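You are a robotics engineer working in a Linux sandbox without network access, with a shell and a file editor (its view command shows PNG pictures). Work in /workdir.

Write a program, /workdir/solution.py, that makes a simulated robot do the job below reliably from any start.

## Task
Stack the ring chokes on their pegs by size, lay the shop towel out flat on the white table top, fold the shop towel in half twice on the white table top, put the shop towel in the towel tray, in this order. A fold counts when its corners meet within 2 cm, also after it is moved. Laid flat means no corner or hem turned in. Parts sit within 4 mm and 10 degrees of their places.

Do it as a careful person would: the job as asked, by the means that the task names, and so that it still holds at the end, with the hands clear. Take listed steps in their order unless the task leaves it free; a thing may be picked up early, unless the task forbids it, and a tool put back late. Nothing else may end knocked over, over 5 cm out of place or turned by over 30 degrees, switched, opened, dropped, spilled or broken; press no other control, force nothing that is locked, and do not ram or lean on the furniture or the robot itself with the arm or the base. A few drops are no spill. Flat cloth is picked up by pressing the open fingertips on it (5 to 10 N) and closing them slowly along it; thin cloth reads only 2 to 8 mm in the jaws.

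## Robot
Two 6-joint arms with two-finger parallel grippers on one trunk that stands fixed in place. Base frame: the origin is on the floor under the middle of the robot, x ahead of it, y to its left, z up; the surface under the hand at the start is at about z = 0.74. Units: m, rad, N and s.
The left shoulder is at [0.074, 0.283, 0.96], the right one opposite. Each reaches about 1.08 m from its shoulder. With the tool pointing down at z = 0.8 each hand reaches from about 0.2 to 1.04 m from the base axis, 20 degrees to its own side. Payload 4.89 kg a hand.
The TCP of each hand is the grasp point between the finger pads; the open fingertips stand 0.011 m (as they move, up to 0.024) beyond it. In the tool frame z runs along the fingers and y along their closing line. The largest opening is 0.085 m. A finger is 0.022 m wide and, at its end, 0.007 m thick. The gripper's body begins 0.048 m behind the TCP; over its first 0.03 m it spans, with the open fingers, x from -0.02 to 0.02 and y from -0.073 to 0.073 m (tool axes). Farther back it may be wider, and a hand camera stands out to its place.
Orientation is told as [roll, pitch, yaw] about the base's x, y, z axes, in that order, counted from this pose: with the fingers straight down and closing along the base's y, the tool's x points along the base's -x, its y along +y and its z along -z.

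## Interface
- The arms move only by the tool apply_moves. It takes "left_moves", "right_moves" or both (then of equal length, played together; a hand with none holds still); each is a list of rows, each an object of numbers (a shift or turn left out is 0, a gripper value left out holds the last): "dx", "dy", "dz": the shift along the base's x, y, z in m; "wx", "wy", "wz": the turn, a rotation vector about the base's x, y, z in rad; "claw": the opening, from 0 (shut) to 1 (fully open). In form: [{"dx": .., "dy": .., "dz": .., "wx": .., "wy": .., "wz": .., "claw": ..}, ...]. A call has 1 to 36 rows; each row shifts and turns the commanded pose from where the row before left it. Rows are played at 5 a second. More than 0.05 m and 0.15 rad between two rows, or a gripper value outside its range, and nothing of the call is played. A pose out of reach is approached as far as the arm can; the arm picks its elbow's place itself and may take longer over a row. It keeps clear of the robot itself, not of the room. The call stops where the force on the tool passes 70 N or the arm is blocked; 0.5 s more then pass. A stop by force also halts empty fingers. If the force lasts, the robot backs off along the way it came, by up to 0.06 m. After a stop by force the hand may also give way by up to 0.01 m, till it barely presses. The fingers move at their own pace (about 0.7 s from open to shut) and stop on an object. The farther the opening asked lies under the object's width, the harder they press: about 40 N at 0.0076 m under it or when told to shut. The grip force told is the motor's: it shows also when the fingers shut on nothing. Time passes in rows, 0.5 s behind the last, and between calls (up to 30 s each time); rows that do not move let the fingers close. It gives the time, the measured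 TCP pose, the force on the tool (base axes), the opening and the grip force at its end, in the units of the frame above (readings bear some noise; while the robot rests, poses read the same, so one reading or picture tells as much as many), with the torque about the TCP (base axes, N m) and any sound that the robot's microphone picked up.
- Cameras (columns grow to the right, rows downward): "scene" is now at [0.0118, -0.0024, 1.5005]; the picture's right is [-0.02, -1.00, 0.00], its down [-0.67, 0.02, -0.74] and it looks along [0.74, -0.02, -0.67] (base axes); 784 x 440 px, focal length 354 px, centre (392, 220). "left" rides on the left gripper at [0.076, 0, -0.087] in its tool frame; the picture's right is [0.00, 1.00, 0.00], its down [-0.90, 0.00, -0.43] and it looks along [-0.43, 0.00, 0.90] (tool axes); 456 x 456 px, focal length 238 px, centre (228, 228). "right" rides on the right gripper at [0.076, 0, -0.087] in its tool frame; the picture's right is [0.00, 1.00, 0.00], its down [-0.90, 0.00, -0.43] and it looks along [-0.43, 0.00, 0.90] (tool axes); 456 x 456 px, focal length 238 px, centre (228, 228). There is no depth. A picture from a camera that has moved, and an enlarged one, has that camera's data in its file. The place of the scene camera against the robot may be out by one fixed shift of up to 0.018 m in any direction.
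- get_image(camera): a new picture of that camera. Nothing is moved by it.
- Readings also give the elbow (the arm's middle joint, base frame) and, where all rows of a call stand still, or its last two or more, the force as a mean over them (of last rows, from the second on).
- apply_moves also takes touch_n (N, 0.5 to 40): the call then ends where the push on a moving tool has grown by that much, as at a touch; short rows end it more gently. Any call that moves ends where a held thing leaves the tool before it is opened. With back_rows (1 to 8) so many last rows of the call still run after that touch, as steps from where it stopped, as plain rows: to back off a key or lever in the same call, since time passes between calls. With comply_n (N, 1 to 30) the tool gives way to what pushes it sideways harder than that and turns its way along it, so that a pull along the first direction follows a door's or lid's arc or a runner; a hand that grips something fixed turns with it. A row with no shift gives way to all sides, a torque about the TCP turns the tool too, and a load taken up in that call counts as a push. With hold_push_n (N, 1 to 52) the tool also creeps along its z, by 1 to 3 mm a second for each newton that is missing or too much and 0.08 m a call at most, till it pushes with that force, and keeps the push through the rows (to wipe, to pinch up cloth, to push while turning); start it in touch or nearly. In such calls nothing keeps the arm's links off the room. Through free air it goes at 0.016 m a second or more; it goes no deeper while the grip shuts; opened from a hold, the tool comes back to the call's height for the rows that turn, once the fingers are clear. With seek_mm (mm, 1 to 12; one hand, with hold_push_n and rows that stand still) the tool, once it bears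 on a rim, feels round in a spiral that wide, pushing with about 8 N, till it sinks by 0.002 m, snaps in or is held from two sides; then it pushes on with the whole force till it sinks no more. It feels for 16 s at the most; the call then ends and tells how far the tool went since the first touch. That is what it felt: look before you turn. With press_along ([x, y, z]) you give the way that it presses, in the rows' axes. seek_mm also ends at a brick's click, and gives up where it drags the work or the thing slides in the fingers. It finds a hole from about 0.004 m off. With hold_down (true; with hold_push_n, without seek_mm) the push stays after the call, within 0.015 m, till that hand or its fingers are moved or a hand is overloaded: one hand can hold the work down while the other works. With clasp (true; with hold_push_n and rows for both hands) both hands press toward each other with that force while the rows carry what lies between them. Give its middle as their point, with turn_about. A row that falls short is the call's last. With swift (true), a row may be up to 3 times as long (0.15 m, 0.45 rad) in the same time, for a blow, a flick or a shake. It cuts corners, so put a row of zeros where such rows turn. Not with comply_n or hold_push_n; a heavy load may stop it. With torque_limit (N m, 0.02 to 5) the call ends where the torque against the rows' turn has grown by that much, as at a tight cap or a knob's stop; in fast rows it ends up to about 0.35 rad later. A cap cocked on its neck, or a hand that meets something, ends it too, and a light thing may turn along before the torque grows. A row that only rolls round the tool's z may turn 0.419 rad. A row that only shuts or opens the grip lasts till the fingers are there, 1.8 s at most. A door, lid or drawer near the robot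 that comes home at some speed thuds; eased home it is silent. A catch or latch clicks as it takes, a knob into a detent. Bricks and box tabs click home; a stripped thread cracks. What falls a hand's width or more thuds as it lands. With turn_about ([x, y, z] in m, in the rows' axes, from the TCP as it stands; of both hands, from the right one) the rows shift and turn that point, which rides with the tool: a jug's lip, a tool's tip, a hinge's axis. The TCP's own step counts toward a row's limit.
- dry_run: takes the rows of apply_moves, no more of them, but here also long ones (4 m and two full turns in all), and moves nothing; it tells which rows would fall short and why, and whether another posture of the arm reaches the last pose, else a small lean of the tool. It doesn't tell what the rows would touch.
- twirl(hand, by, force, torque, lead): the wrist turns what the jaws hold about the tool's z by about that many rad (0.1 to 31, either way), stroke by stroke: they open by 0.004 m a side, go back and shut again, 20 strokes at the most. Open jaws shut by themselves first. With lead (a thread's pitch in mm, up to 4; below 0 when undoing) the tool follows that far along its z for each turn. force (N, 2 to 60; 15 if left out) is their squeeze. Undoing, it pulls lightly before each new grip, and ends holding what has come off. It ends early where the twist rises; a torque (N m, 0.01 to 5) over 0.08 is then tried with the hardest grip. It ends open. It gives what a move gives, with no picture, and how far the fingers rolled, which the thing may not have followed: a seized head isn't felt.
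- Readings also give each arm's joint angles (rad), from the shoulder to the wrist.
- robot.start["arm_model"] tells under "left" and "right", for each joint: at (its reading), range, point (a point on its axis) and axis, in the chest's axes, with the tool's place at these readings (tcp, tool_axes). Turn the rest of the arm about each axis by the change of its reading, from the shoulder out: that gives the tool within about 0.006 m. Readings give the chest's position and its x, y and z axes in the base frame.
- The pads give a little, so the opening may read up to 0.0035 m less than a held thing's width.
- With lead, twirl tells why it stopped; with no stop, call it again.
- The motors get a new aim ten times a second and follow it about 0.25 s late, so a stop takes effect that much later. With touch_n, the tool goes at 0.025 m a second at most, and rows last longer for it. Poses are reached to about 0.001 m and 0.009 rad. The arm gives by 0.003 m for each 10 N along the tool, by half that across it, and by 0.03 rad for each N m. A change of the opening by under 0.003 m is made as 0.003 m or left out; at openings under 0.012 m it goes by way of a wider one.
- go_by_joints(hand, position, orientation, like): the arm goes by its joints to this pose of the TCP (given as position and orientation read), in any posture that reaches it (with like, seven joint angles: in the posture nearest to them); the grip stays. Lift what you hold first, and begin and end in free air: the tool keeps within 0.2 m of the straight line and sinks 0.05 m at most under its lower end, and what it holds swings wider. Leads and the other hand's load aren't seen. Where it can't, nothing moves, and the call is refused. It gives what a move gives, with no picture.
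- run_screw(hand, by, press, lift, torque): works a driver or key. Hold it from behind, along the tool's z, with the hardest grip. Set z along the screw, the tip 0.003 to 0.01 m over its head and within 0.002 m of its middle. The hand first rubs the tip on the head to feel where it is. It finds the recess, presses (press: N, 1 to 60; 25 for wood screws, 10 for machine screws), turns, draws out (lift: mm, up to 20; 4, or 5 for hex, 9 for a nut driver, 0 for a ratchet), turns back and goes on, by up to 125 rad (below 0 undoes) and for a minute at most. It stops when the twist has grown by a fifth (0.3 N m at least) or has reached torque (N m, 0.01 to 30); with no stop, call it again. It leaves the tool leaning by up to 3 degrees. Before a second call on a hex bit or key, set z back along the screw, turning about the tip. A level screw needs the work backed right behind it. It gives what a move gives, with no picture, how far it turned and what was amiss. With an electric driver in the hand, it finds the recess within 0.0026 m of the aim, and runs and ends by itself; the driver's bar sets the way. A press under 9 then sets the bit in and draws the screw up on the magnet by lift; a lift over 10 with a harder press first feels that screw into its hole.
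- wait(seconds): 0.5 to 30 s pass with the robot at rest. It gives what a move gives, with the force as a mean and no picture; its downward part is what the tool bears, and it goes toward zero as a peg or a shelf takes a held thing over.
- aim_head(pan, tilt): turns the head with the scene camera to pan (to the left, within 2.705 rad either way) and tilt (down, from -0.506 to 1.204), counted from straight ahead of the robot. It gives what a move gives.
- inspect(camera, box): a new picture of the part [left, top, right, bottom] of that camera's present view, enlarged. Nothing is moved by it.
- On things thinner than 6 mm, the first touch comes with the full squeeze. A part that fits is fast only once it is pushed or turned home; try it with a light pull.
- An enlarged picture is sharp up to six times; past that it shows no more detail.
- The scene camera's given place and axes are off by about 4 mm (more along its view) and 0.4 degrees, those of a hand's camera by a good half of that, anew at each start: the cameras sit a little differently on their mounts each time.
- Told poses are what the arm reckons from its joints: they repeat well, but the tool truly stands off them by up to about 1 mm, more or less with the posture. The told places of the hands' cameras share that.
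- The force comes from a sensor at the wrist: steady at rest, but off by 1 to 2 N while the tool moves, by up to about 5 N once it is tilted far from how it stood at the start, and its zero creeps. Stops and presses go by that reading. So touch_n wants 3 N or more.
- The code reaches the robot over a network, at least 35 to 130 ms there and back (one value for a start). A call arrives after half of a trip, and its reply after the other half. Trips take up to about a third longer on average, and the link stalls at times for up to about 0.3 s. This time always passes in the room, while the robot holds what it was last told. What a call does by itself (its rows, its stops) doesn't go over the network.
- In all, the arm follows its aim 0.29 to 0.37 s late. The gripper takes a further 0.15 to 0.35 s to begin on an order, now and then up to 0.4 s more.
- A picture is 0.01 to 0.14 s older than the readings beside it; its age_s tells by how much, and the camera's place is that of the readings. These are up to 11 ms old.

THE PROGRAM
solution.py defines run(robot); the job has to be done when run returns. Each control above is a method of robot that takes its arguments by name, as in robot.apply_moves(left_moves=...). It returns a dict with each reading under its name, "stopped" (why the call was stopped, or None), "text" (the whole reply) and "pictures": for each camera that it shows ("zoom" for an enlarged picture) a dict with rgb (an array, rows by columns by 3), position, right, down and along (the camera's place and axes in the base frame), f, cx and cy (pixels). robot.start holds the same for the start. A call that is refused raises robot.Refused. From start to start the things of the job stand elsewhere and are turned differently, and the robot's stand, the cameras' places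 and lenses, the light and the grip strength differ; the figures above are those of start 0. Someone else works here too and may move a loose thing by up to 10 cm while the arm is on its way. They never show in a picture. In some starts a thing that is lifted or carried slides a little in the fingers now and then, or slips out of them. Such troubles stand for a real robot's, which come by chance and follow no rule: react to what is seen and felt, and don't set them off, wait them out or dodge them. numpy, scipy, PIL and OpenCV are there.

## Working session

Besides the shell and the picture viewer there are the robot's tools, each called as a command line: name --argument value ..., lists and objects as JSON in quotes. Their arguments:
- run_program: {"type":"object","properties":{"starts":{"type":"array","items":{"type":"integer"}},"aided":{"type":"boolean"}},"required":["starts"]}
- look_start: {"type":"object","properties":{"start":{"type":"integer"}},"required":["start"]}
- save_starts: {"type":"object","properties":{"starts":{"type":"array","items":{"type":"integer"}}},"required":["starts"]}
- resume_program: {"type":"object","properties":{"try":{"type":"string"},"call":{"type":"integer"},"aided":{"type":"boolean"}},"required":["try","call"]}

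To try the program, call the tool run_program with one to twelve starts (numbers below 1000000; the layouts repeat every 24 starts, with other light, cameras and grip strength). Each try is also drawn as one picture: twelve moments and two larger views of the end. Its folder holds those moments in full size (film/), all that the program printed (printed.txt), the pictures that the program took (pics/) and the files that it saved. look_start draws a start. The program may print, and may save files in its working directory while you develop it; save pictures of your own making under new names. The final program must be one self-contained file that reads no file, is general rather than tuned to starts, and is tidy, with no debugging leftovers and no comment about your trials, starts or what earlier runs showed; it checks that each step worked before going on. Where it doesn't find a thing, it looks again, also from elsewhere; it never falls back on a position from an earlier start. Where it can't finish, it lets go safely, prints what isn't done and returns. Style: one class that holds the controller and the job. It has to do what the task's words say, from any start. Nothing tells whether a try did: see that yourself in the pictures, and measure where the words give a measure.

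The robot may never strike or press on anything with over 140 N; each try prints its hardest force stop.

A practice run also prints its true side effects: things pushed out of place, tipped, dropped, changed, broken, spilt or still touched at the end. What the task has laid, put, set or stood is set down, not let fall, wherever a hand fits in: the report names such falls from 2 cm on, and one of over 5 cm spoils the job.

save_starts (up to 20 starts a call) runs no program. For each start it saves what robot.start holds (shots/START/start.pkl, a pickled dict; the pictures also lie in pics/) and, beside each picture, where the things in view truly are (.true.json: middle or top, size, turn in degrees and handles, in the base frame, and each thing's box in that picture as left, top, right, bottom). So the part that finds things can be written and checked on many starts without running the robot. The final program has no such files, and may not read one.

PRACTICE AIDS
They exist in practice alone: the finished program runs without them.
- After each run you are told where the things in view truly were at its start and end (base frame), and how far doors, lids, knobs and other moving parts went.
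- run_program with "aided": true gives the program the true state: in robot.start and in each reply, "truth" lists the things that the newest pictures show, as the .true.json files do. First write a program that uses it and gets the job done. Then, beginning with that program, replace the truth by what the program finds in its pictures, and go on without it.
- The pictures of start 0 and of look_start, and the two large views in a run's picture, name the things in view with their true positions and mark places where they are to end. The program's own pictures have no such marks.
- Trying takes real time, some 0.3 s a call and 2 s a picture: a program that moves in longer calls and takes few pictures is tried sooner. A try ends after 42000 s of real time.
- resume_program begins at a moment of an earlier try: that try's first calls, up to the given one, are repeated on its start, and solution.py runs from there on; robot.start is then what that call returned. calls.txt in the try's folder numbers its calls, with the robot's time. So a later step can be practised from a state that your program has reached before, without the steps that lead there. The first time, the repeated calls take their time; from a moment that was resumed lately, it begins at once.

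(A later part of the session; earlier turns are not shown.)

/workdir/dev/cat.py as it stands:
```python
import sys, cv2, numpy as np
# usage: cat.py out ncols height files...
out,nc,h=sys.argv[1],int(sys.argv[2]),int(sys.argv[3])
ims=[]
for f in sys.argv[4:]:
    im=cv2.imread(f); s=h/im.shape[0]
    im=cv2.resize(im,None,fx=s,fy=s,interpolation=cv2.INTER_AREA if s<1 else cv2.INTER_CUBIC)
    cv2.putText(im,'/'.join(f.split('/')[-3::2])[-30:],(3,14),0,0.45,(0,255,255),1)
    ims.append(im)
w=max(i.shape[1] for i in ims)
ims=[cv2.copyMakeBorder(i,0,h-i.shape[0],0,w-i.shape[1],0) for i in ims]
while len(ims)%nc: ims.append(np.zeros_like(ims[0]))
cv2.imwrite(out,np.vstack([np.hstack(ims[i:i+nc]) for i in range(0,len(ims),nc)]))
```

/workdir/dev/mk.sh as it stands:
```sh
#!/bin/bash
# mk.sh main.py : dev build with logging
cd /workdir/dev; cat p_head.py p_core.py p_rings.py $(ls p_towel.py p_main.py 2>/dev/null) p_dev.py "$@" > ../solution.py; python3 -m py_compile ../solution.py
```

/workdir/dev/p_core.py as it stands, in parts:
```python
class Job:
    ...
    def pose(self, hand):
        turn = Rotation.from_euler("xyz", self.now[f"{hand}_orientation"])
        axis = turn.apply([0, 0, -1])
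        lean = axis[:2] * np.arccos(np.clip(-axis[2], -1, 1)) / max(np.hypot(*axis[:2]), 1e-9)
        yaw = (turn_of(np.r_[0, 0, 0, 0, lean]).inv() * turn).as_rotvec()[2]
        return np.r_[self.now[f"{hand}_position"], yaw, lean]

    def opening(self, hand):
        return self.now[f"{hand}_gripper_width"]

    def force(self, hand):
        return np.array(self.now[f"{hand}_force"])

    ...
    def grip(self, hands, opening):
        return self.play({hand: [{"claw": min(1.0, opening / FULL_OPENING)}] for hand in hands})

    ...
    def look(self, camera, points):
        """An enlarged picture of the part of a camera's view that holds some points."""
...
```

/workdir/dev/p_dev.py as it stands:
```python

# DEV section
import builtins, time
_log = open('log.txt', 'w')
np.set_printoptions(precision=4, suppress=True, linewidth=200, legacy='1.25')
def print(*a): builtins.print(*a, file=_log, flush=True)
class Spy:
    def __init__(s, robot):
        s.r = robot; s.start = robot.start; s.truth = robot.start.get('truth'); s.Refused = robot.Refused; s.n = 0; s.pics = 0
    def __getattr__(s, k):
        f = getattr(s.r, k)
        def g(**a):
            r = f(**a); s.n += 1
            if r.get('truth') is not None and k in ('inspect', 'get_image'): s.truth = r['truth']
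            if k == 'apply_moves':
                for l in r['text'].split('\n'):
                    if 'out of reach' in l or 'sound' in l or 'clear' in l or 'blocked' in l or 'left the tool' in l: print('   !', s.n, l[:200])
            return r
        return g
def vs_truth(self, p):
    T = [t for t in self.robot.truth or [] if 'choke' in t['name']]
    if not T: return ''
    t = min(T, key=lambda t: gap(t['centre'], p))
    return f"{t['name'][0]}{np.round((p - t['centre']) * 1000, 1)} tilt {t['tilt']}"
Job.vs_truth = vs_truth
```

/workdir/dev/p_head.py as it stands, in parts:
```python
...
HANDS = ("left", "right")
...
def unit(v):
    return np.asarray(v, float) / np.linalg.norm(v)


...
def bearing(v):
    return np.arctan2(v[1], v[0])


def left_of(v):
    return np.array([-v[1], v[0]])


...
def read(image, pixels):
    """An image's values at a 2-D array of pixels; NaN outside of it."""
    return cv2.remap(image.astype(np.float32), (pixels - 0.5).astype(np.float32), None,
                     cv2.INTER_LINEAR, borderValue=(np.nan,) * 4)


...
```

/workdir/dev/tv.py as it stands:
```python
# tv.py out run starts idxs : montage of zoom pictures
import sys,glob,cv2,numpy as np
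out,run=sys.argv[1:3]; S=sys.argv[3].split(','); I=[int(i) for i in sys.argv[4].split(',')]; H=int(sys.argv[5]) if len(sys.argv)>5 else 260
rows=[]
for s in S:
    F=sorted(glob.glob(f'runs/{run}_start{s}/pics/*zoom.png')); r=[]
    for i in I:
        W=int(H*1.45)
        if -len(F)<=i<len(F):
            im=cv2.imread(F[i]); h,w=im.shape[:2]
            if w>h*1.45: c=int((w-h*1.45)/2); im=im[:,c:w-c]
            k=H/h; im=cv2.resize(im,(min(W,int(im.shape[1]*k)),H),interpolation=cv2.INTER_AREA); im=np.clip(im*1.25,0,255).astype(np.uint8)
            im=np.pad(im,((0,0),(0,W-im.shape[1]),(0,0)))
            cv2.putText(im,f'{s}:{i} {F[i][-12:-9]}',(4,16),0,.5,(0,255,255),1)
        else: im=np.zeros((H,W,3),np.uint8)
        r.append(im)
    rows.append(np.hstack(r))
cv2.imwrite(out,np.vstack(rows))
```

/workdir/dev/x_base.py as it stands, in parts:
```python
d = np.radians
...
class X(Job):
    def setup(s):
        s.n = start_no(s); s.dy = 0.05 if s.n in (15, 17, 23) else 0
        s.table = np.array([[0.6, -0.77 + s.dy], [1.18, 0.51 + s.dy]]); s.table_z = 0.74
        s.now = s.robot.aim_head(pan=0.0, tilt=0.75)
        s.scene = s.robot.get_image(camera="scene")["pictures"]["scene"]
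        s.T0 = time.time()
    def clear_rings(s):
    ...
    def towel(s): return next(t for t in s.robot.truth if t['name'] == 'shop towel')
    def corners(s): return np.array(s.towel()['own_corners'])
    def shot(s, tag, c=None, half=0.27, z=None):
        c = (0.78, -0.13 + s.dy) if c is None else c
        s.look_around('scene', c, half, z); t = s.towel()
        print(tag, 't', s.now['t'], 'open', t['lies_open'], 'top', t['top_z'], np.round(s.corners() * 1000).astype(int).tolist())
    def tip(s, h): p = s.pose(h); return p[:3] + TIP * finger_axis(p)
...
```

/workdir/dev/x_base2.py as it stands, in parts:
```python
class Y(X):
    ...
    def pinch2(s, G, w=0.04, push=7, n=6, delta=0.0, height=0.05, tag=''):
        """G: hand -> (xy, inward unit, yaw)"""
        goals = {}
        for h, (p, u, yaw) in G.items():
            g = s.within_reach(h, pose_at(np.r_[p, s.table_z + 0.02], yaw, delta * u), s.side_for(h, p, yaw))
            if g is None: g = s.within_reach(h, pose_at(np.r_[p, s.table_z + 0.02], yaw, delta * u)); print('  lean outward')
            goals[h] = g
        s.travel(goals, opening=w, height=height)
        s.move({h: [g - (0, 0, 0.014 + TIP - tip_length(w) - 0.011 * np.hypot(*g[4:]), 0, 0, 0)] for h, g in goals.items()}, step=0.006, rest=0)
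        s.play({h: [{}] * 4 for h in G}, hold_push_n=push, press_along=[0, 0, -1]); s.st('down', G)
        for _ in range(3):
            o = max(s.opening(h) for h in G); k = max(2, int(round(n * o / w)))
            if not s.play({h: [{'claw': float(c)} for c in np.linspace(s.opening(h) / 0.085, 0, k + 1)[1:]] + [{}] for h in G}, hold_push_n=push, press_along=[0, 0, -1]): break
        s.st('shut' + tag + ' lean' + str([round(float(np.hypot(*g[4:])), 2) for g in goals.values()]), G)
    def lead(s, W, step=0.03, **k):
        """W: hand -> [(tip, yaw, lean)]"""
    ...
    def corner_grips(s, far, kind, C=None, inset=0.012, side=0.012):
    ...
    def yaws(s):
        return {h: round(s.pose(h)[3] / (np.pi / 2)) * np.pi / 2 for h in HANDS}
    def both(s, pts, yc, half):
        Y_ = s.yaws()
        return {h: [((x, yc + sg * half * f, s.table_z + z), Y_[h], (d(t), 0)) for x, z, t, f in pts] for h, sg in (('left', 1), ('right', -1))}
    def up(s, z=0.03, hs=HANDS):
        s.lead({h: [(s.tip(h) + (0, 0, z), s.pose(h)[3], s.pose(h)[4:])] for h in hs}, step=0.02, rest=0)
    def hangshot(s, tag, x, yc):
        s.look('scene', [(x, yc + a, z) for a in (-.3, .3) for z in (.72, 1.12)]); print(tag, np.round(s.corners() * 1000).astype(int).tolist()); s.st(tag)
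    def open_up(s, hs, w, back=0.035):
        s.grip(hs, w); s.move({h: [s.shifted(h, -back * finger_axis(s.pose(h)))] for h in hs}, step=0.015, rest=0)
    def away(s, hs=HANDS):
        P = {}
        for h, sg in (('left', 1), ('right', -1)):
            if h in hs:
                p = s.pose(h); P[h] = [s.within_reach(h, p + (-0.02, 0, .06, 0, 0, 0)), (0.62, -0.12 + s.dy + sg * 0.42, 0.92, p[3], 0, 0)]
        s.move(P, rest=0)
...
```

View /workdir/dev/v.png

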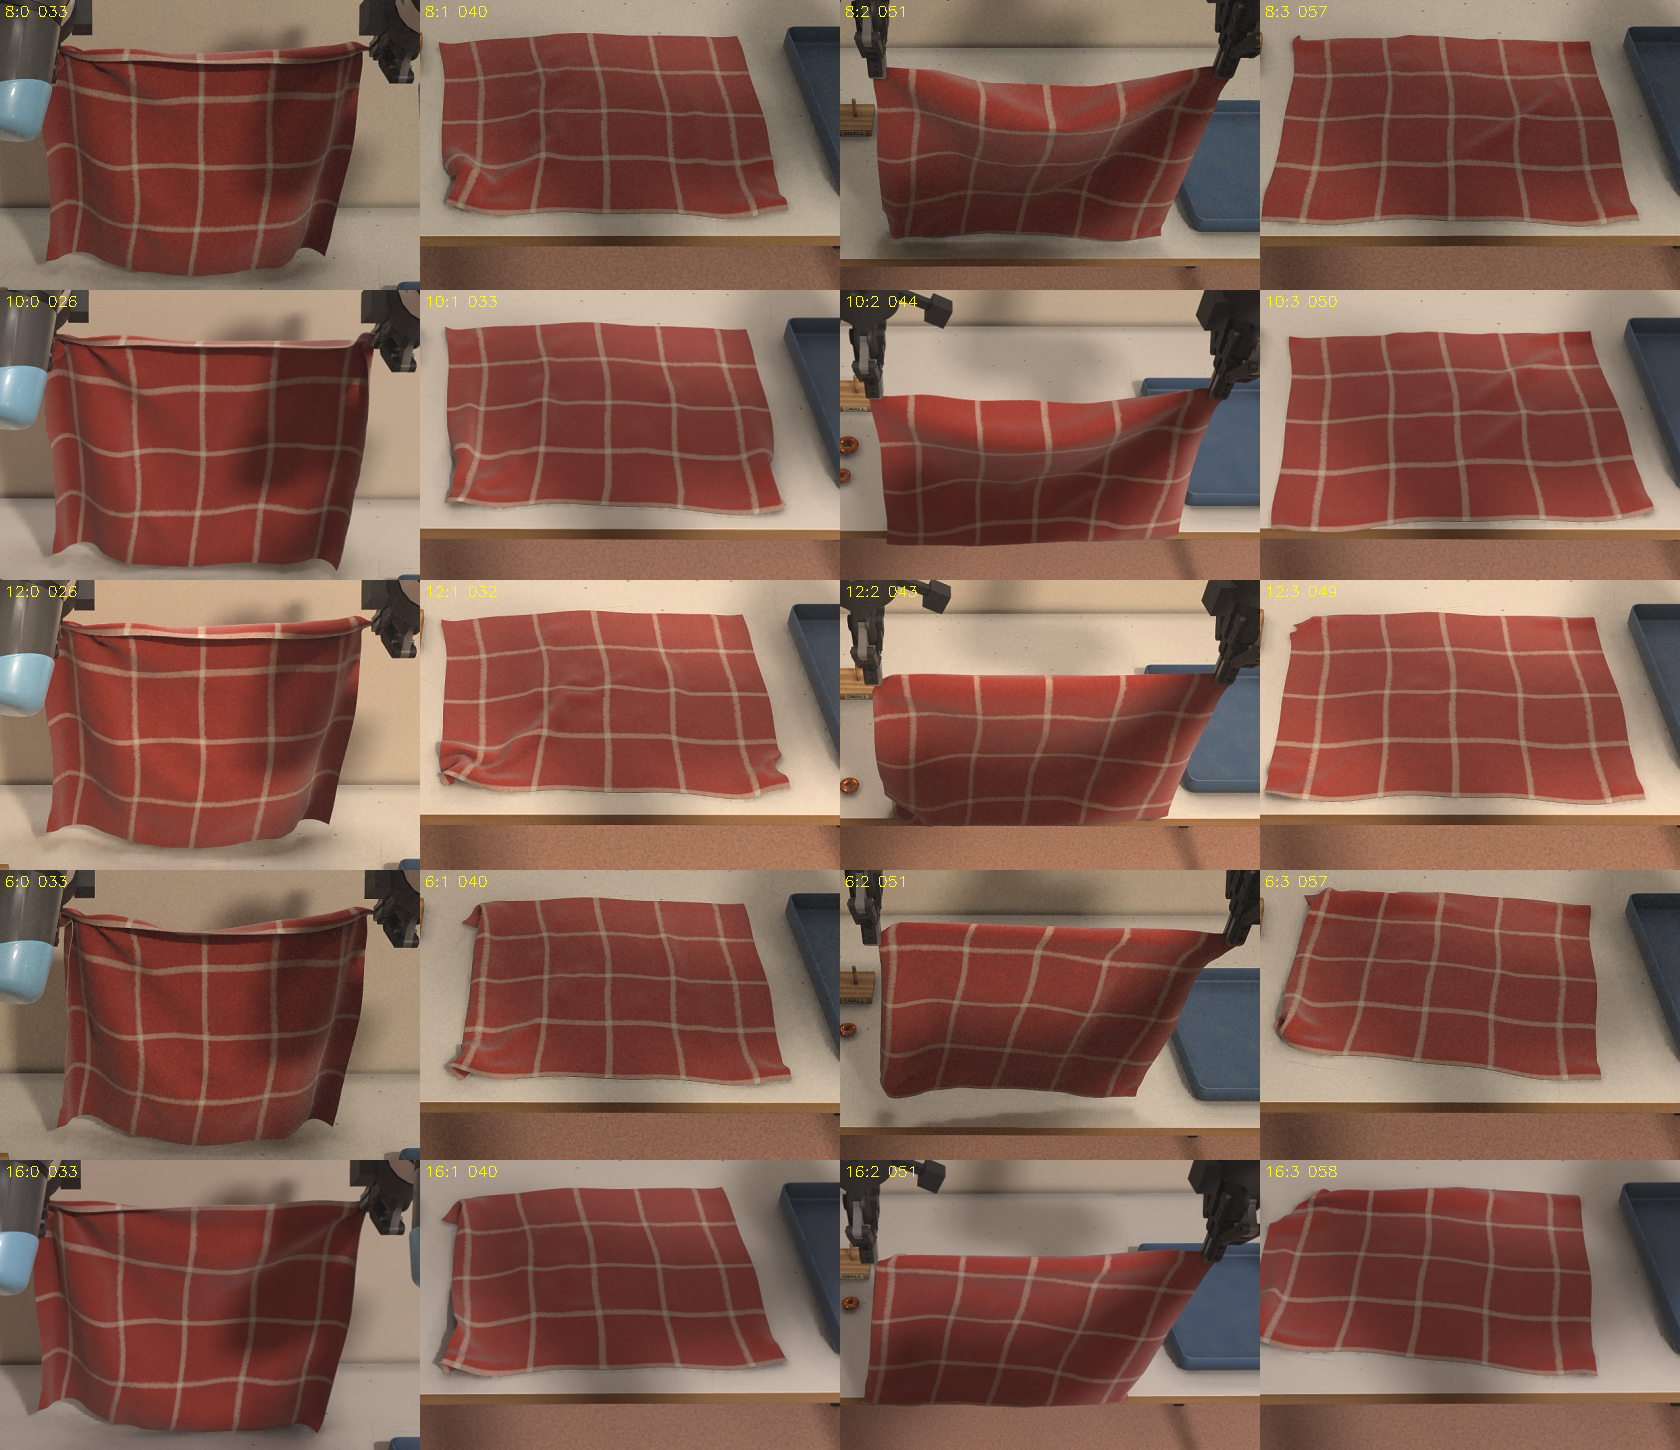

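```bash
cd /workdir
python3 dev/tv.py dev/v.png 011 8,12,6,3 -2,-1 250; python3 dev/tv.py dev/v2.png 011 17,0,2,15 0,1 250; python3 dev/cat.py dev/v.png 2 1000 dev/v.png dev/v2.png
```

```text
(no output)
```

View /workdir/dev/v.png

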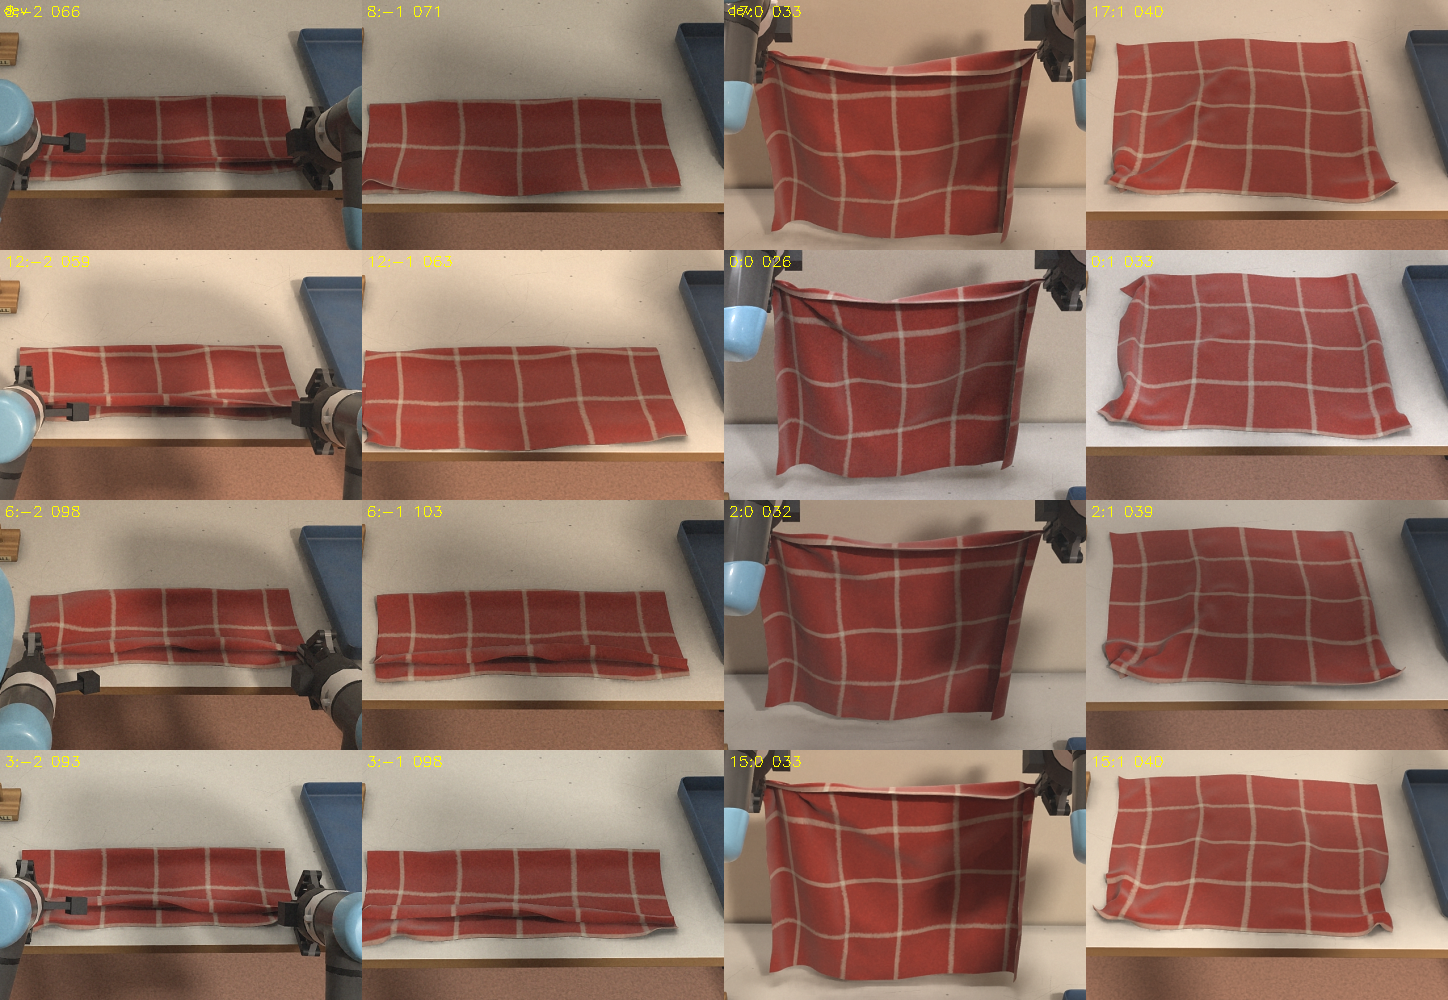

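```bash
cd /workdir && grep -H "^hang" runs/011_start{8,10,12,6,3,0}/log.txt | cut -c10-120
cat > dev/x3.py <<'E'
def hangtest(s, tag, half, x, yc, conds):
    Y_ = s.yaws()
    for tilt, dh, toe in conds:
        s.lead({h: [((x, yc + sg * (half + dh / 1000), s.table_z + 0.36), Y_[h] + sg * d(toe), (d(tilt), 0))] for h, sg in (('left', 1), ('right', -1))}, step=0.02, rest=4)
        s.look('scene', [(x, yc + a, z) for a in (-.3, .3) for z in (.72, 1.12)]); C = s.corners(); B = C[np.argsort(C[:, 2])[:2]]; B = B[np.argsort(-B[:, 1])]
        print(f'{tag} tilt {tilt} dh {dh} toe {toe}: Fy {s.force("left")[1]:.2f} {s.force("right")[1]:.2f} w {s.opening("left")*1000:.1f} {s.opening("right")*1000:.1f} bottom', np.round((B - (x, yc, 1.1)) * 1000).astype(int).tolist())
def flip_out(s, half, x, yc, tilt, xh=0.605, xe=0.915, w=0.04, brush=0.05):
    s.lead(s.both([(xh, .35, tilt, 1)], yc, half), step=0.03, rest=2)
    s.lead(s.both([(xh + .005, .32, tilt, 1), (xh + .05, .295, tilt, 1), (xh + .085, .27, tilt * .8, 1), (0.79, .18, tilt / 2, 1), (0.875, .07, 0, 1), (xe - .012, .02, 0, 1), (xe, 0.006, 0, 1)], yc, half), step=0.03)
    s.grip(HANDS, w); s.shot(' opened')
    if brush: s.lead({h: [(s.tip(h) + (brush, 0, 0), s.pose(h)[3], (0, 0))] for h in HANDS}, step=0.015, rest=0)
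    s.away(); s.shot('passF')
def run(robot):
    s = Y(Spy(robot)); s.setup(); s.clear_rings(); yc = -0.125 + s.dy
    k = [3, 6, 8, 10, 12, 16, 15, 17].index(s.n)
    t = s.towel(); C = s.corners()[:, :2]; O = np.array(t['corners'])[:, :2]
    e1 = unit(C[2] - C[1]); e2 = left_of(e1); o = O[np.argmin(np.linalg.norm(O - C[0], axis=1))]
    s.pinch2({'left': (o + 0.014 * e1 - 0.014 * e2, e1, bearing(e1) - np.pi / 2), 'right': (C[1] + 0.014 * e1 + 0.012 * e2, e1, bearing(e1) + np.pi / 2)})
    s.up(); s.lead(s.both([(0.74, .18, 0, .9), (0.76, .36, 0, 1)], yc, .194), step=0.04)
    hangtest(s, 'tuck', 0.197, 0.76, yc, [(0, -3, 0), (0, 0, 0), (0, 3, 0), (0, 6, 0), (40, 3, 0), (-20, 3, 0), (0, 3, 25), (0, 3, -25), (0, 3, 0)])
    flip_out(s, 0.2, 0.76, yc, (0, 30)[k % 2], brush=(0.05, 0)[k // 2 % 2])
    s.pinch2(s.corner_grips(False, 'hem', inset=0.014)); s.up()
    s.lead(s.both([(0.68, .18, 0, .98), (0.76, .36, 0, 1)], yc, .2125), step=0.04)
    hangtest(s, 'true', 0.2155, 0.76, yc, [(0, -3, 0), (0, 0, 0), (0, 3, 0), (0, 6, 0), (40, 3, 0), (40, 3, 25), (40, 3, -25), (-20, 3, 0), (0, 3, 0)])
    if k < 4:
        s.lead(s.both([(0.99, .35, 30, 1)], yc, .219), step=0.03, rest=2); s.hangshot('hangA', 0.99, yc)
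        s.lead(s.both([(0.985, .32, 30, 1), (0.94, .295, 20, 1), (0.90, .27, 10, 1), (0.79, .18, 0, 1), (0.69, .07, 0, 1), (0.654, .02, 0, 1), (0.642, .006, 0, 1)], yc, .219))
        s.open_up(HANDS, 0.05); s.away(); s.shot('passA')
    else:
        flip_out(s, 0.219, 0.76, yc, (0, 30)[k % 2], brush=0.05)
    print('real', time.time() - s.T0); s.robot.aim_head(pan=2.0, tilt=0.0)
E
python3 - <<'E'
s=open('/workdir/dev/x_base2.py').read()
s=s.replace("""press_along=[0, 0, -1]): break
""","""press_along=[0, 0, -1]): break
        s.grip(list(G), 0)
""")
open('/workdir/dev/x_base2.py','w').write(s)
E
dev/mk.sh x_base.py x_base2.py x3.py
```

```text
start8/log.txt:hangA [[1010, 80, 1059], [1012, -329, 1077], [1020, -316, 766], [1006, 93, 769]]
start8/log.txt:hangB [[652, 94, 753], [626, -338, 756], [616, -345, 1074], [616, 81, 1090]]
start10/log.txt:hangA [[1008, 74, 1063], [1000, -325, 1088], [972, -326, 762], [1004, 77, 767]]
start10/log.txt:hangB [[614, 89, 743], [597, -357, 744], [580, -348, 1035], [580, 97, 1036]]
start12/log.txt:hangA [[1010, 74, 1061], [1012, -330, 1079], [1035, -322, 771], [1009, 94, 776]]
start12/log.txt:hangB [[625, 93, 741], [611, -339, 747], [580, -354, 1036], [580, 102, 1038]]
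start6/log.txt:hangA [[1013, 73, 1063], [1011, -327, 1079], [1011, -322, 765], [999, 78, 772]]
start6/log.txt:hangB [[634, 78, 798], [633, -293, 766], [616, -352, 1075], [626, 103, 1068]]
start6/log.txt:hangA [[1020, 79, 1009], [1012, -338, 1080], [1039, -277, 814], [1044, 118, 842]]
start6/log.txt:hangB [[657, 81, 757], [629, -346, 760], [616, -356, 1075], [615, 91, 1091]]
start3/log.txt:hangA [[1003, 73, 1066], [998, -328, 1089], [979, -312, 771], [1006, 71, 771]]
start3/log.txt:hangB [[738, -44, 747], [619, -381, 764], [614, -350, 1075], [770, -382, 753]]
start3/log.txt:hangA [[1016, 95, 1066], [1006, -344, 1065], [985, -378, 782], [1011, 70, 773]]
start3/log.txt:hangB [[615, 123, 753], [603, -334, 757], [615, -352, 1075], [615, 84, 1084]]
start0/log.txt:hangA [[1018, 82, 1068], [997, -327, 1091], [989, -301, 779], [988, 69, 770]]
start0/log.txt:hangB [[568, 75, 714], [521, -353, 731], [591, -288, 998], [584, 68, 1051]]
start0/log.txt:hangA [[995, 72, 1083], [1005, -322, 1092], [988, -344, 764], [1008, 95, 779]]
```

run_program --starts '[3,6,8,10,12,16,15,17]' --aided true

```text
start 3: the program ran to its end; ended at 136 s after 77 calls; force stops 0; side effects: none; picture: runs/012_start3/film.png
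truly, at the start (base frame, m): large ring choke middle [0.65, 0.452, 0.749], turned 166.0 degrees; large ring choke middle [0.82, 0.327, 0.749], turned -83.0 degrees; large ring choke middle [0.739, 0.07, 0.749], turned -51.0 degrees; medium ring choke middle [0.647, 0.37, 0.748], turned -44.0 degrees; medium ring choke middle [0.746, 0.186, 0.748], turned -67.0 degrees; medium ring choke middle [0.829, 0.411, 0.748], turned 34.0 degrees; small ring choke middle [0.651, 0.132, 0.746], turned -77.0 degrees; small ring choke middle [0.737, 0.292, 0.746], turned -118.0 degrees; small ring choke middle [0.814, 0.231, 0.746], turned -66.0 degrees; shop towel middle [0.901, -0.111, 0.746], its own corners [[0.751, 0.03, 0.741], [0.721, -0.201, 0.741], [1.046, -0.26, 0.741], [1.077, -0.047, 0.741]], 45% lying open; white table top top [0.89, -0.13, 0.74], turned -90.0 degrees; towel tray top [0.795, -0.535, 0.744], turned -90.0 degrees
truly, at the end (base frame, m): large ring choke middle [0.65, 0.452, 0.749], turned 166.0 degrees; large ring choke middle [0.82, 0.327, 0.749], turned -83.0 degrees; large ring choke middle [0.75, 0.481, 0.749], turned -54.0 degrees; medium ring choke middle [0.661, 0.274, 0.748], turned -42.0 degrees; medium ring choke middle [0.746, 0.186, 0.748], turned -67.0 degrees; small ring choke middle [0.871, 0.479, 0.746], turned -79.0 degrees; small ring choke middle [0.737, 0.292, 0.746], turned -118.0 degrees; small ring choke middle [0.814, 0.231, 0.746], turned -66.0 degrees; shop towel middle [0.826, -0.323, 0.756], its own corners [[1.018, -0.228, 0.744], [0.634, -0.349, 0.757], [0.934, -0.393, 0.745], [0.68, -0.214, 0.741]], 39% lying open; white table top top [0.89, -0.13, 0.74], turned -90.0 degrees; towel tray top [0.795, -0.535,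 0.744], turned -90.0 degrees; towel tray middle [0.795, -0.535, 0.757], turned -90.0 degrees

start 6: the program ran to its end; ended at 146 s after 82 calls; force stops 0; side effects: none; picture: runs/012_start6/film.png
truly, at the start (base frame, m): large ring choke middle [0.653, 0.364, 0.749], turned 96.0 degrees; large ring choke middle [0.754, 0.308, 0.749], turned 64.0 degrees; large ring choke middle [0.9, 0.084, 0.749], turned -156.0 degrees; medium ring choke middle [0.655, 0.26, 0.748], turned -96.0 degrees; medium ring choke middle [0.749, 0.108, 0.748], turned -80.0 degrees; medium ring choke middle [0.883, 0.42, 0.748], turned 32.0 degrees; small ring choke middle [0.685, 0.093, 0.746], turned -154.0 degrees; small ring choke middle [0.724, 0.41, 0.746], turned 85.0 degrees; small ring choke middle [0.803, 0.183, 0.746], turned -65.0 degrees; shop towel middle [0.85, -0.111, 0.746], its own corners [[0.681, 0.006, 0.741], [0.689, -0.232, 0.741], [1.016, -0.24, 0.741], [1.014, -0.023, 0.741]], 45% lying open; white table top top [0.89, -0.13, 0.74], turned -90.0 degrees; towel tray top [0.795, -0.535, 0.744], turned -90.0 degrees
truly, at the end (base frame, m): large ring choke middle [0.653, 0.364, 0.749], turned 96.0 degrees; large ring choke middle [0.754, 0.308, 0.749], turned 64.0 degrees; large ring choke middle [0.63, 0.48, 0.749], turned -157.0 degrees; medium ring choke middle [0.655, 0.26, 0.748], turned -96.0 degrees; medium ring choke middle [0.75, 0.48, 0.748], turned -82.0 degrees; medium ring choke middle [0.883, 0.42, 0.748], turned 32.0 degrees; small ring choke middle [0.931, 0.479, 0.746], turned -158.0 degrees; small ring choke middle [0.803, 0.183, 0.746], turned -65.0 degrees; shop towel middle [0.844, 0.052, 0.751],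 its own corners [[0.62, 0.084, 0.765], [1.028, 0.01, 0.753], [0.715, -0.051, 0.742], [0.937, 0.115, 0.771]], 35% lying open; white table top top [0.89, -0.13, 0.74], turned -90.0 degrees; towel tray top [0.795, -0.535, 0.744], turned -90.0 degrees; towel tray middle [0.795, -0.535, 0.757], turned -90.0 degrees

start 8: the program ran to its end; ended at 145 s after 81 calls; force stops 0; side effects: none; picture: runs/012_start8/film.png
truly, at the start (base frame, m): large ring choke middle [0.728, 0.455, 0.749], turned 13.0 degrees; large ring choke middle [0.705, 0.231, 0.749], turned -48.0 degrees; large ring choke middle [0.743, 0.03, 0.749], turned -52.0 degrees; medium ring choke middle [0.622, 0.201, 0.748], turned 9.0 degrees; medium ring choke middle [0.825, 0.13, 0.748], turned -72.0 degrees; medium ring choke middle [0.832, 0.31, 0.748], turned -9.0 degrees; small ring choke middle [0.711, 0.111, 0.746], turned 103.0 degrees; small ring choke middle [0.681, 0.367, 0.746], turned -5.0 degrees; small ring choke middle [0.828, 0.239, 0.746], turned 20.0 degrees; shop towel middle [0.877, -0.164, 0.746], its own corners [[0.681, -0.103, 0.741], [0.758, -0.327, 0.741], [1.074, -0.239, 0.742], [1.007, -0.031, 0.741]], 45% lying open; white table top top [0.89, -0.13, 0.74], turned -90.0 degrees; towel tray top [0.795, -0.535, 0.744], turned -90.0 degrees
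truly, at the end (base frame, m): large ring choke middle [0.728, 0.455, 0.749], turned 13.0 degrees; large ring choke middle [0.705, 0.231, 0.749], turned -48.0 degrees; large ring choke middle [0.63, 0.48, 0.749], turned -54.0 degrees; medium ring choke middle [0.622, 0.201, 0.748], turned 9.0 degrees; medium ring choke middle [0.81, 0.481, 0.748], turned -66.0 degrees; medium ring choke middle [0.832, 0.31, 0.748], turned -9.0 degrees; small ring choke middle [0.769, 0.111, 0.746], turned 101.0 degrees; small ring choke middle [0.681, 0.367, 0.746], turned -5.0 degrees; small ring choke middle [0.828, 0.239, 0.746], turned 20.0 degrees; shop towel middle [0.789, -0.122, 0.741], its own corners [[0.958, 0.121, 0.741], [0.977, -0.328, 0.747], [0.626, -0.357, 0.741], [0.607, 0.082, 0.741]], 98% lying open; white table top top [0.89, -0.13, 0.74], turned -90.0 degrees; towel tray top [0.795, -0.535, 0.744], turned -90.0 degrees; towel tray middle [0.795, -0.535, 0.757], turned -90.0 degrees

start 10: the program ran to its end; ended at 137 s after 76 calls; force stops 0; side effects: none; picture: runs/012_start10/film.png
truly, at the start (base frame, m): large ring choke middle [0.66, 0.399, 0.749], turned -126.0 degrees; large ring choke middle [0.749, 0.258, 0.749], turned -91.0 degrees; large ring choke middle [0.738, 0.074, 0.749], turned 100.0 degrees; medium ring choke middle [0.764, 0.344, 0.748], turned -13.0 degrees; medium ring choke middle [0.779, 0.183, 0.748], turned -97.0 degrees; medium ring choke middle [0.845, 0.331, 0.748], turned 155.0 degrees; small ring choke middle [0.632, 0.116, 0.746], turned -96.0 degrees; small ring choke middle [0.772, 0.425, 0.746], turned 54.0 degrees; small ring choke middle [0.704, 0.184, 0.746], turned -69.0 degrees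; shop towel middle [0.874, -0.149, 0.746], its own corners [[0.696, -0.048, 0.741], [0.717, -0.272, 0.741], [1.051, -0.263, 0.741], [1.031, -0.048, 0.741]], 45% lying open; white table top top [0.89, -0.13, 0.74], turned -90.0 degrees; towel tray top [0.795, -0.535, 0.744], turned -90.0 degrees; towel tray middle [0.795, -0.535, 0.757], turned -90.0 degrees
truly, at the end (base frame, m): large ring choke middle [0.66, 0.399, 0.749], turned -126.0 degrees; large ring choke middle [0.749, 0.258, 0.749], turned -91.0 degrees; large ring choke middle [0.63, 0.481, 0.749], turned 98.0 degrees; medium ring choke middle [0.764, 0.344, 0.748], turned -13.0 degrees; medium ring choke middle [0.779, 0.183, 0.748], turned -97.0 degrees; medium ring choke middle [0.845, 0.331, 0.748], turned 155.0 degrees; small ring choke middle [0.79, 0.135, 0.746], turned -94.0 degrees; small ring choke middle [0.772, 0.425, 0.746], turned 54.0 degrees; small ring choke middle [0.704, 0.184, 0.746], turned -69.0 degrees; shop towel middle [0.768, -0.137, 0.741], its own corners [[0.619, 0.1, 0.741], [0.588, -0.332, 0.74], [0.926, -0.378, 0.741], [0.952, 0.077, 0.745]], 97% lying open; white table top top [0.89, -0.13, 0.74], turned -90.0 degrees; towel tray top [0.795, -0.535, 0.744], turned -90.0 degrees; towel tray middle [0.795, -0.535, 0.757], turned -90.0 degrees

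start 12: the program ran to its end; ended at 133 s after 80 calls; force stops 0; side effects: none; picture: runs/012_start12/film.png
truly, at the start (base frame, m): large ring choke middle [0.652, 0.371, 0.749], turned -78.0 degrees; large ring choke middle [0.735, 0.246, 0.749], turned -69.0 degrees; large ring choke middle [0.784, 0.124, 0.749], turned 151.0 degrees; medium ring choke middle [0.642, 0.234, 0.748], turned -81.0 degrees; medium ring choke middle [0.753, 0.04, 0.748], turned -172.0 degrees; medium ring choke middle [0.816, 0.343, 0.748], turned -74.0 degrees; small ring choke middle [0.653, 0.167, 0.746], turned 36.0 degrees; small ring choke middle [0.737, 0.381, 0.746], turned -95.0 degrees; small ring choke middle [0.82, 0.229, 0.746], turned -113.0 degrees; shop towel middle [0.825, -0.192, 0.746], its own corners [[0.622, -0.159, 0.741], [0.731, -0.37, 0.741], [1.031, -0.237, 0.741], [0.935, -0.04, 0.741]], 46% lying open; white table top top [0.89, -0.13, 0.74], turned -90.0 degrees; towel tray top [0.795, -0.535, 0.744], turned -90.0 degrees
truly, at the end (base frame, m): large ring choke middle [0.652, 0.371, 0.749], turned -78.0 degrees; large ring choke middle [0.735, 0.246, 0.749], turned -69.0 degrees; large ring choke middle [0.856, 0.106, 0.749], turned 148.0 degrees; medium ring choke middle [0.642, 0.234, 0.748], turned -81.0 degrees; medium ring choke middle [0.75, 0.48, 0.748], turned -170.0 degrees; medium ring choke middle [0.816, 0.343, 0.748], turned -74.0 degrees; small ring choke middle [0.653, 0.167, 0.746], turned 36.0 degrees; small ring choke middle [0.737, 0.381, 0.746], turned -95.0 degrees; small ring choke middle [0.82, 0.229, 0.746], turned -113.0 degrees; shop towel middle [0.825, -0.115, 0.743], its own corners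 [[1.017, 0.083, 0.754], [0.977, -0.33, 0.749], [0.635, -0.331, 0.741], [0.712, 0.111, 0.741]], 90% lying open; white table top top [0.89, -0.13, 0.74], turned -90.0 degrees; towel tray top [0.795, -0.535, 0.744], turned -90.0 degrees; towel tray middle [0.795, -0.535, 0.757], turned -90.0 degrees

start 16: the program ran to its end; ended at 157 s after 83 calls; force stops 0; side effects: none; picture: runs/012_start16/film.png
truly, at the start (base frame, m): large ring choke middle [0.657, 0.394, 0.749], turned -148.0 degrees; large ring choke middle [0.743, 0.261, 0.749], turned 16.0 degrees; large ring choke middle [0.814, 0.03, 0.749], turned -120.0 degrees; medium ring choke middle [0.642, 0.278, 0.748], turned -96.0 degrees; medium ring choke middle [0.729, 0.13, 0.748], turned -109.0 degrees; medium ring choke middle [0.832, 0.35, 0.748], turned -53.0 degrees; small ring choke middle [0.692, 0.041, 0.746], turned 82.0 degrees; small ring choke middle [0.738, 0.367, 0.746], turned 13.0 degrees; small ring choke middle [0.806, 0.173, 0.746], turned -33.0 degrees; shop towel middle [0.844, -0.107, 0.746], its own corners [[0.65, -0.038, 0.741], [0.718, -0.265, 0.741], [1.038, -0.185, 0.741], [0.98, 0.021, 0.741]], 45% lying open; white table top top [0.89, -0.13, 0.74], turned -90.0 degrees; towel tray top [0.795, -0.535, 0.744], turned -90.0 degrees
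truly, at the end (base frame, m): large ring choke middle [0.657, 0.394, 0.749], turned -148.0 degrees; large ring choke middle [0.743, 0.261, 0.749], turned 16.0 degrees; large ring choke middle [0.63, 0.479, 0.749], turned -122.0 degrees; medium ring choke middle [0.642, 0.278, 0.748], turned -96.0 degrees; medium ring choke middle [0.75, 0.48, 0.748], turned -109.0 degrees; medium ring choke middle [0.832, 0.35, 0.748], turned -53.0 degrees; small ring choke middle [0.871, 0.481, 0.746], turned 84.0 degrees; small ring choke middle [0.738, 0.367, 0.746], turned 13.0 degrees; small ring choke middle [0.806, 0.173, 0.746], turned -33.0 degrees; shop towel middle [0.735, -0.291, 0.751], its own corners [[0.743, -0.285, 0.746], [0.939, -0.343, 0.766], [0.636, -0.387, 0.766], [0.739, -0.117, 0.741]], 36% lying open; white table top top [0.89, -0.13, 0.74], turned -90.0 degrees; towel tray top [0.795, -0.535, 0.744], turned -90.0 degrees; towel tray middle [0.795, -0.535, 0.757], turned -90.0 degrees

start 15: the program ran to its end; ended at 150 s after 82 calls; force stops 0; side effects: none; picture: runs/012_start15/film.png
truly, at the start (base frame, m): large ring choke middle [0.63, 0.386, 0.749], turned 142.0 degrees; large ring choke middle [0.733, 0.307, 0.749], turned -81.0 degrees; large ring choke middle [0.849, 0.12, 0.749], turned 40.0 degrees; medium ring choke middle [0.659, 0.205, 0.748], turned -84.0 degrees; medium ring choke middle [0.739, 0.163, 0.748], turned -3.0 degrees; medium ring choke middle [0.821, 0.431, 0.748], turned 166.0 degrees; small ring choke middle [0.752, 0.222, 0.746], turned -163.0 degrees; small ring choke middle [0.812, 0.333, 0.746], turned 66.0 degrees; small ring choke middle [0.83, 0.228, 0.746], turned -131.0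 degrees; shop towel middle [0.82, -0.121, 0.746], its own corners [[0.638, -0.027, 0.741], [0.675, -0.26, 0.741], [1.002, -0.222, 0.741], [0.972, -0.012, 0.741]], 45% lying open; white table top top [0.89, -0.08, 0.74], turned -90.0 degrees; towel tray top [0.795, -0.485, 0.744], turned -90.0 degrees
truly, at the end (base frame, m): large ring choke middle [0.63, 0.386, 0.749], turned 142.0 degrees; large ring choke middle [0.733, 0.307, 0.749], turned -81.0 degrees; large ring choke middle [0.63, 0.53, 0.749], turned 40.0 degrees; medium ring choke middle [0.75, 0.53, 0.748], turned -87.0 degrees; medium ring choke middle [0.869, 0.53, 0.748], turned -4.0 degrees; medium ring choke middle [0.821, 0.431, 0.748], turned 166.0 degrees; small ring choke middle [0.752, 0.222, 0.746], turned -163.0 degrees; small ring choke middle [0.812, 0.333, 0.746], turned 66.0 degrees; small ring choke middle [0.83, 0.228, 0.746], turned -131.0 degrees; shop towel middle [0.745, 0.11, 0.753], its own corners [[0.984, 0.177, 0.772], [0.637, 0.125, 0.741], [0.694, -0.026, 0.741], [0.653, 0.155, 0.789]], 25% lying open; white table top top [0.89, -0.08, 0.74], turned -90.0 degrees; towel tray top [0.795, -0.485, 0.744], turned -90.0 degrees; towel tray middle [0.795, -0.485, 0.757], turned -90.0 degrees

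start 17: the program ran to its end; ended at 150 s after 82 calls; force stops 0; side effects: none; picture: runs/012_start17/film.png
truly, at the start (base frame, m): large ring choke middle [0.667, 0.414, 0.749], turned -118.0 degrees; large ring choke middle [0.743, 0.325, 0.749], turned 116.0 degrees; large ring choke middle [0.918, 0.111, 0.749], turned 22.0 degrees; medium ring choke middle [0.641, 0.277, 0.748], turned -89.0 degrees; medium ring choke middle [0.79, 0.149, 0.748], turned -34.0 degrees; medium ring choke middle [0.822, 0.387, 0.748], turned 89.0 degrees; small ring choke middle [0.681, 0.114, 0.746], turned 159.0 degrees; small ring choke middle [0.822, 0.468, 0.746], turned -58.0 degrees; small ring choke middle [0.747, 0.233, 0.746], turned -76.0 degrees; shop towel middle [0.841, -0.034, 0.746], its own corners [[0.659, 0.06, 0.741], [0.696, -0.173, 0.741], [1.022, -0.143, 0.741], [0.993, 0.075, 0.741]], 46% lying open; white table top top [0.89, -0.08, 0.74], turned -90.0 degrees; towel tray top [0.795, -0.485, 0.744], turned -90.0 degrees; towel tray middle [0.795, -0.485, 0.757], turned -90.0 degrees
truly, at the end (base frame, m): large ring choke middle [0.667, 0.414, 0.749], turned -118.0 degrees; large ring choke middle [0.743, 0.325, 0.749], turned 116.0 degrees; large ring choke middle [0.63, 0.528, 0.749], turned 19.0 degrees; medium ring choke middle [0.641, 0.277, 0.748], turned -89.0 degrees; medium ring choke middle [0.749, 0.528, 0.748], turned -34.0 degrees; medium ring choke middle [0.822, 0.387, 0.748], turned 89.0 degrees; small ring choke middle [0.87, 0.53, 0.746], turned 163.0 degrees; small ring choke middle [0.822, 0.468, 0.746], turned -58.0 degrees; small ring choke middle [0.747, 0.233, 0.746], turned -76.0 degrees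; shop towel middle [0.802, -0.076, 0.742], its own corners [[0.958, 0.169, 0.741], [0.987, -0.281, 0.753], [0.642, -0.311, 0.741], [0.645, 0.144, 0.741]], 95% lying open; white table top top [0.89, -0.08, 0.74], turned -90.0 degrees; towel tray top [0.795, -0.485, 0.744], turned -90.0 degrees; towel tray middle [0.795, -0.485, 0.757], turned -90.0 degrees
```

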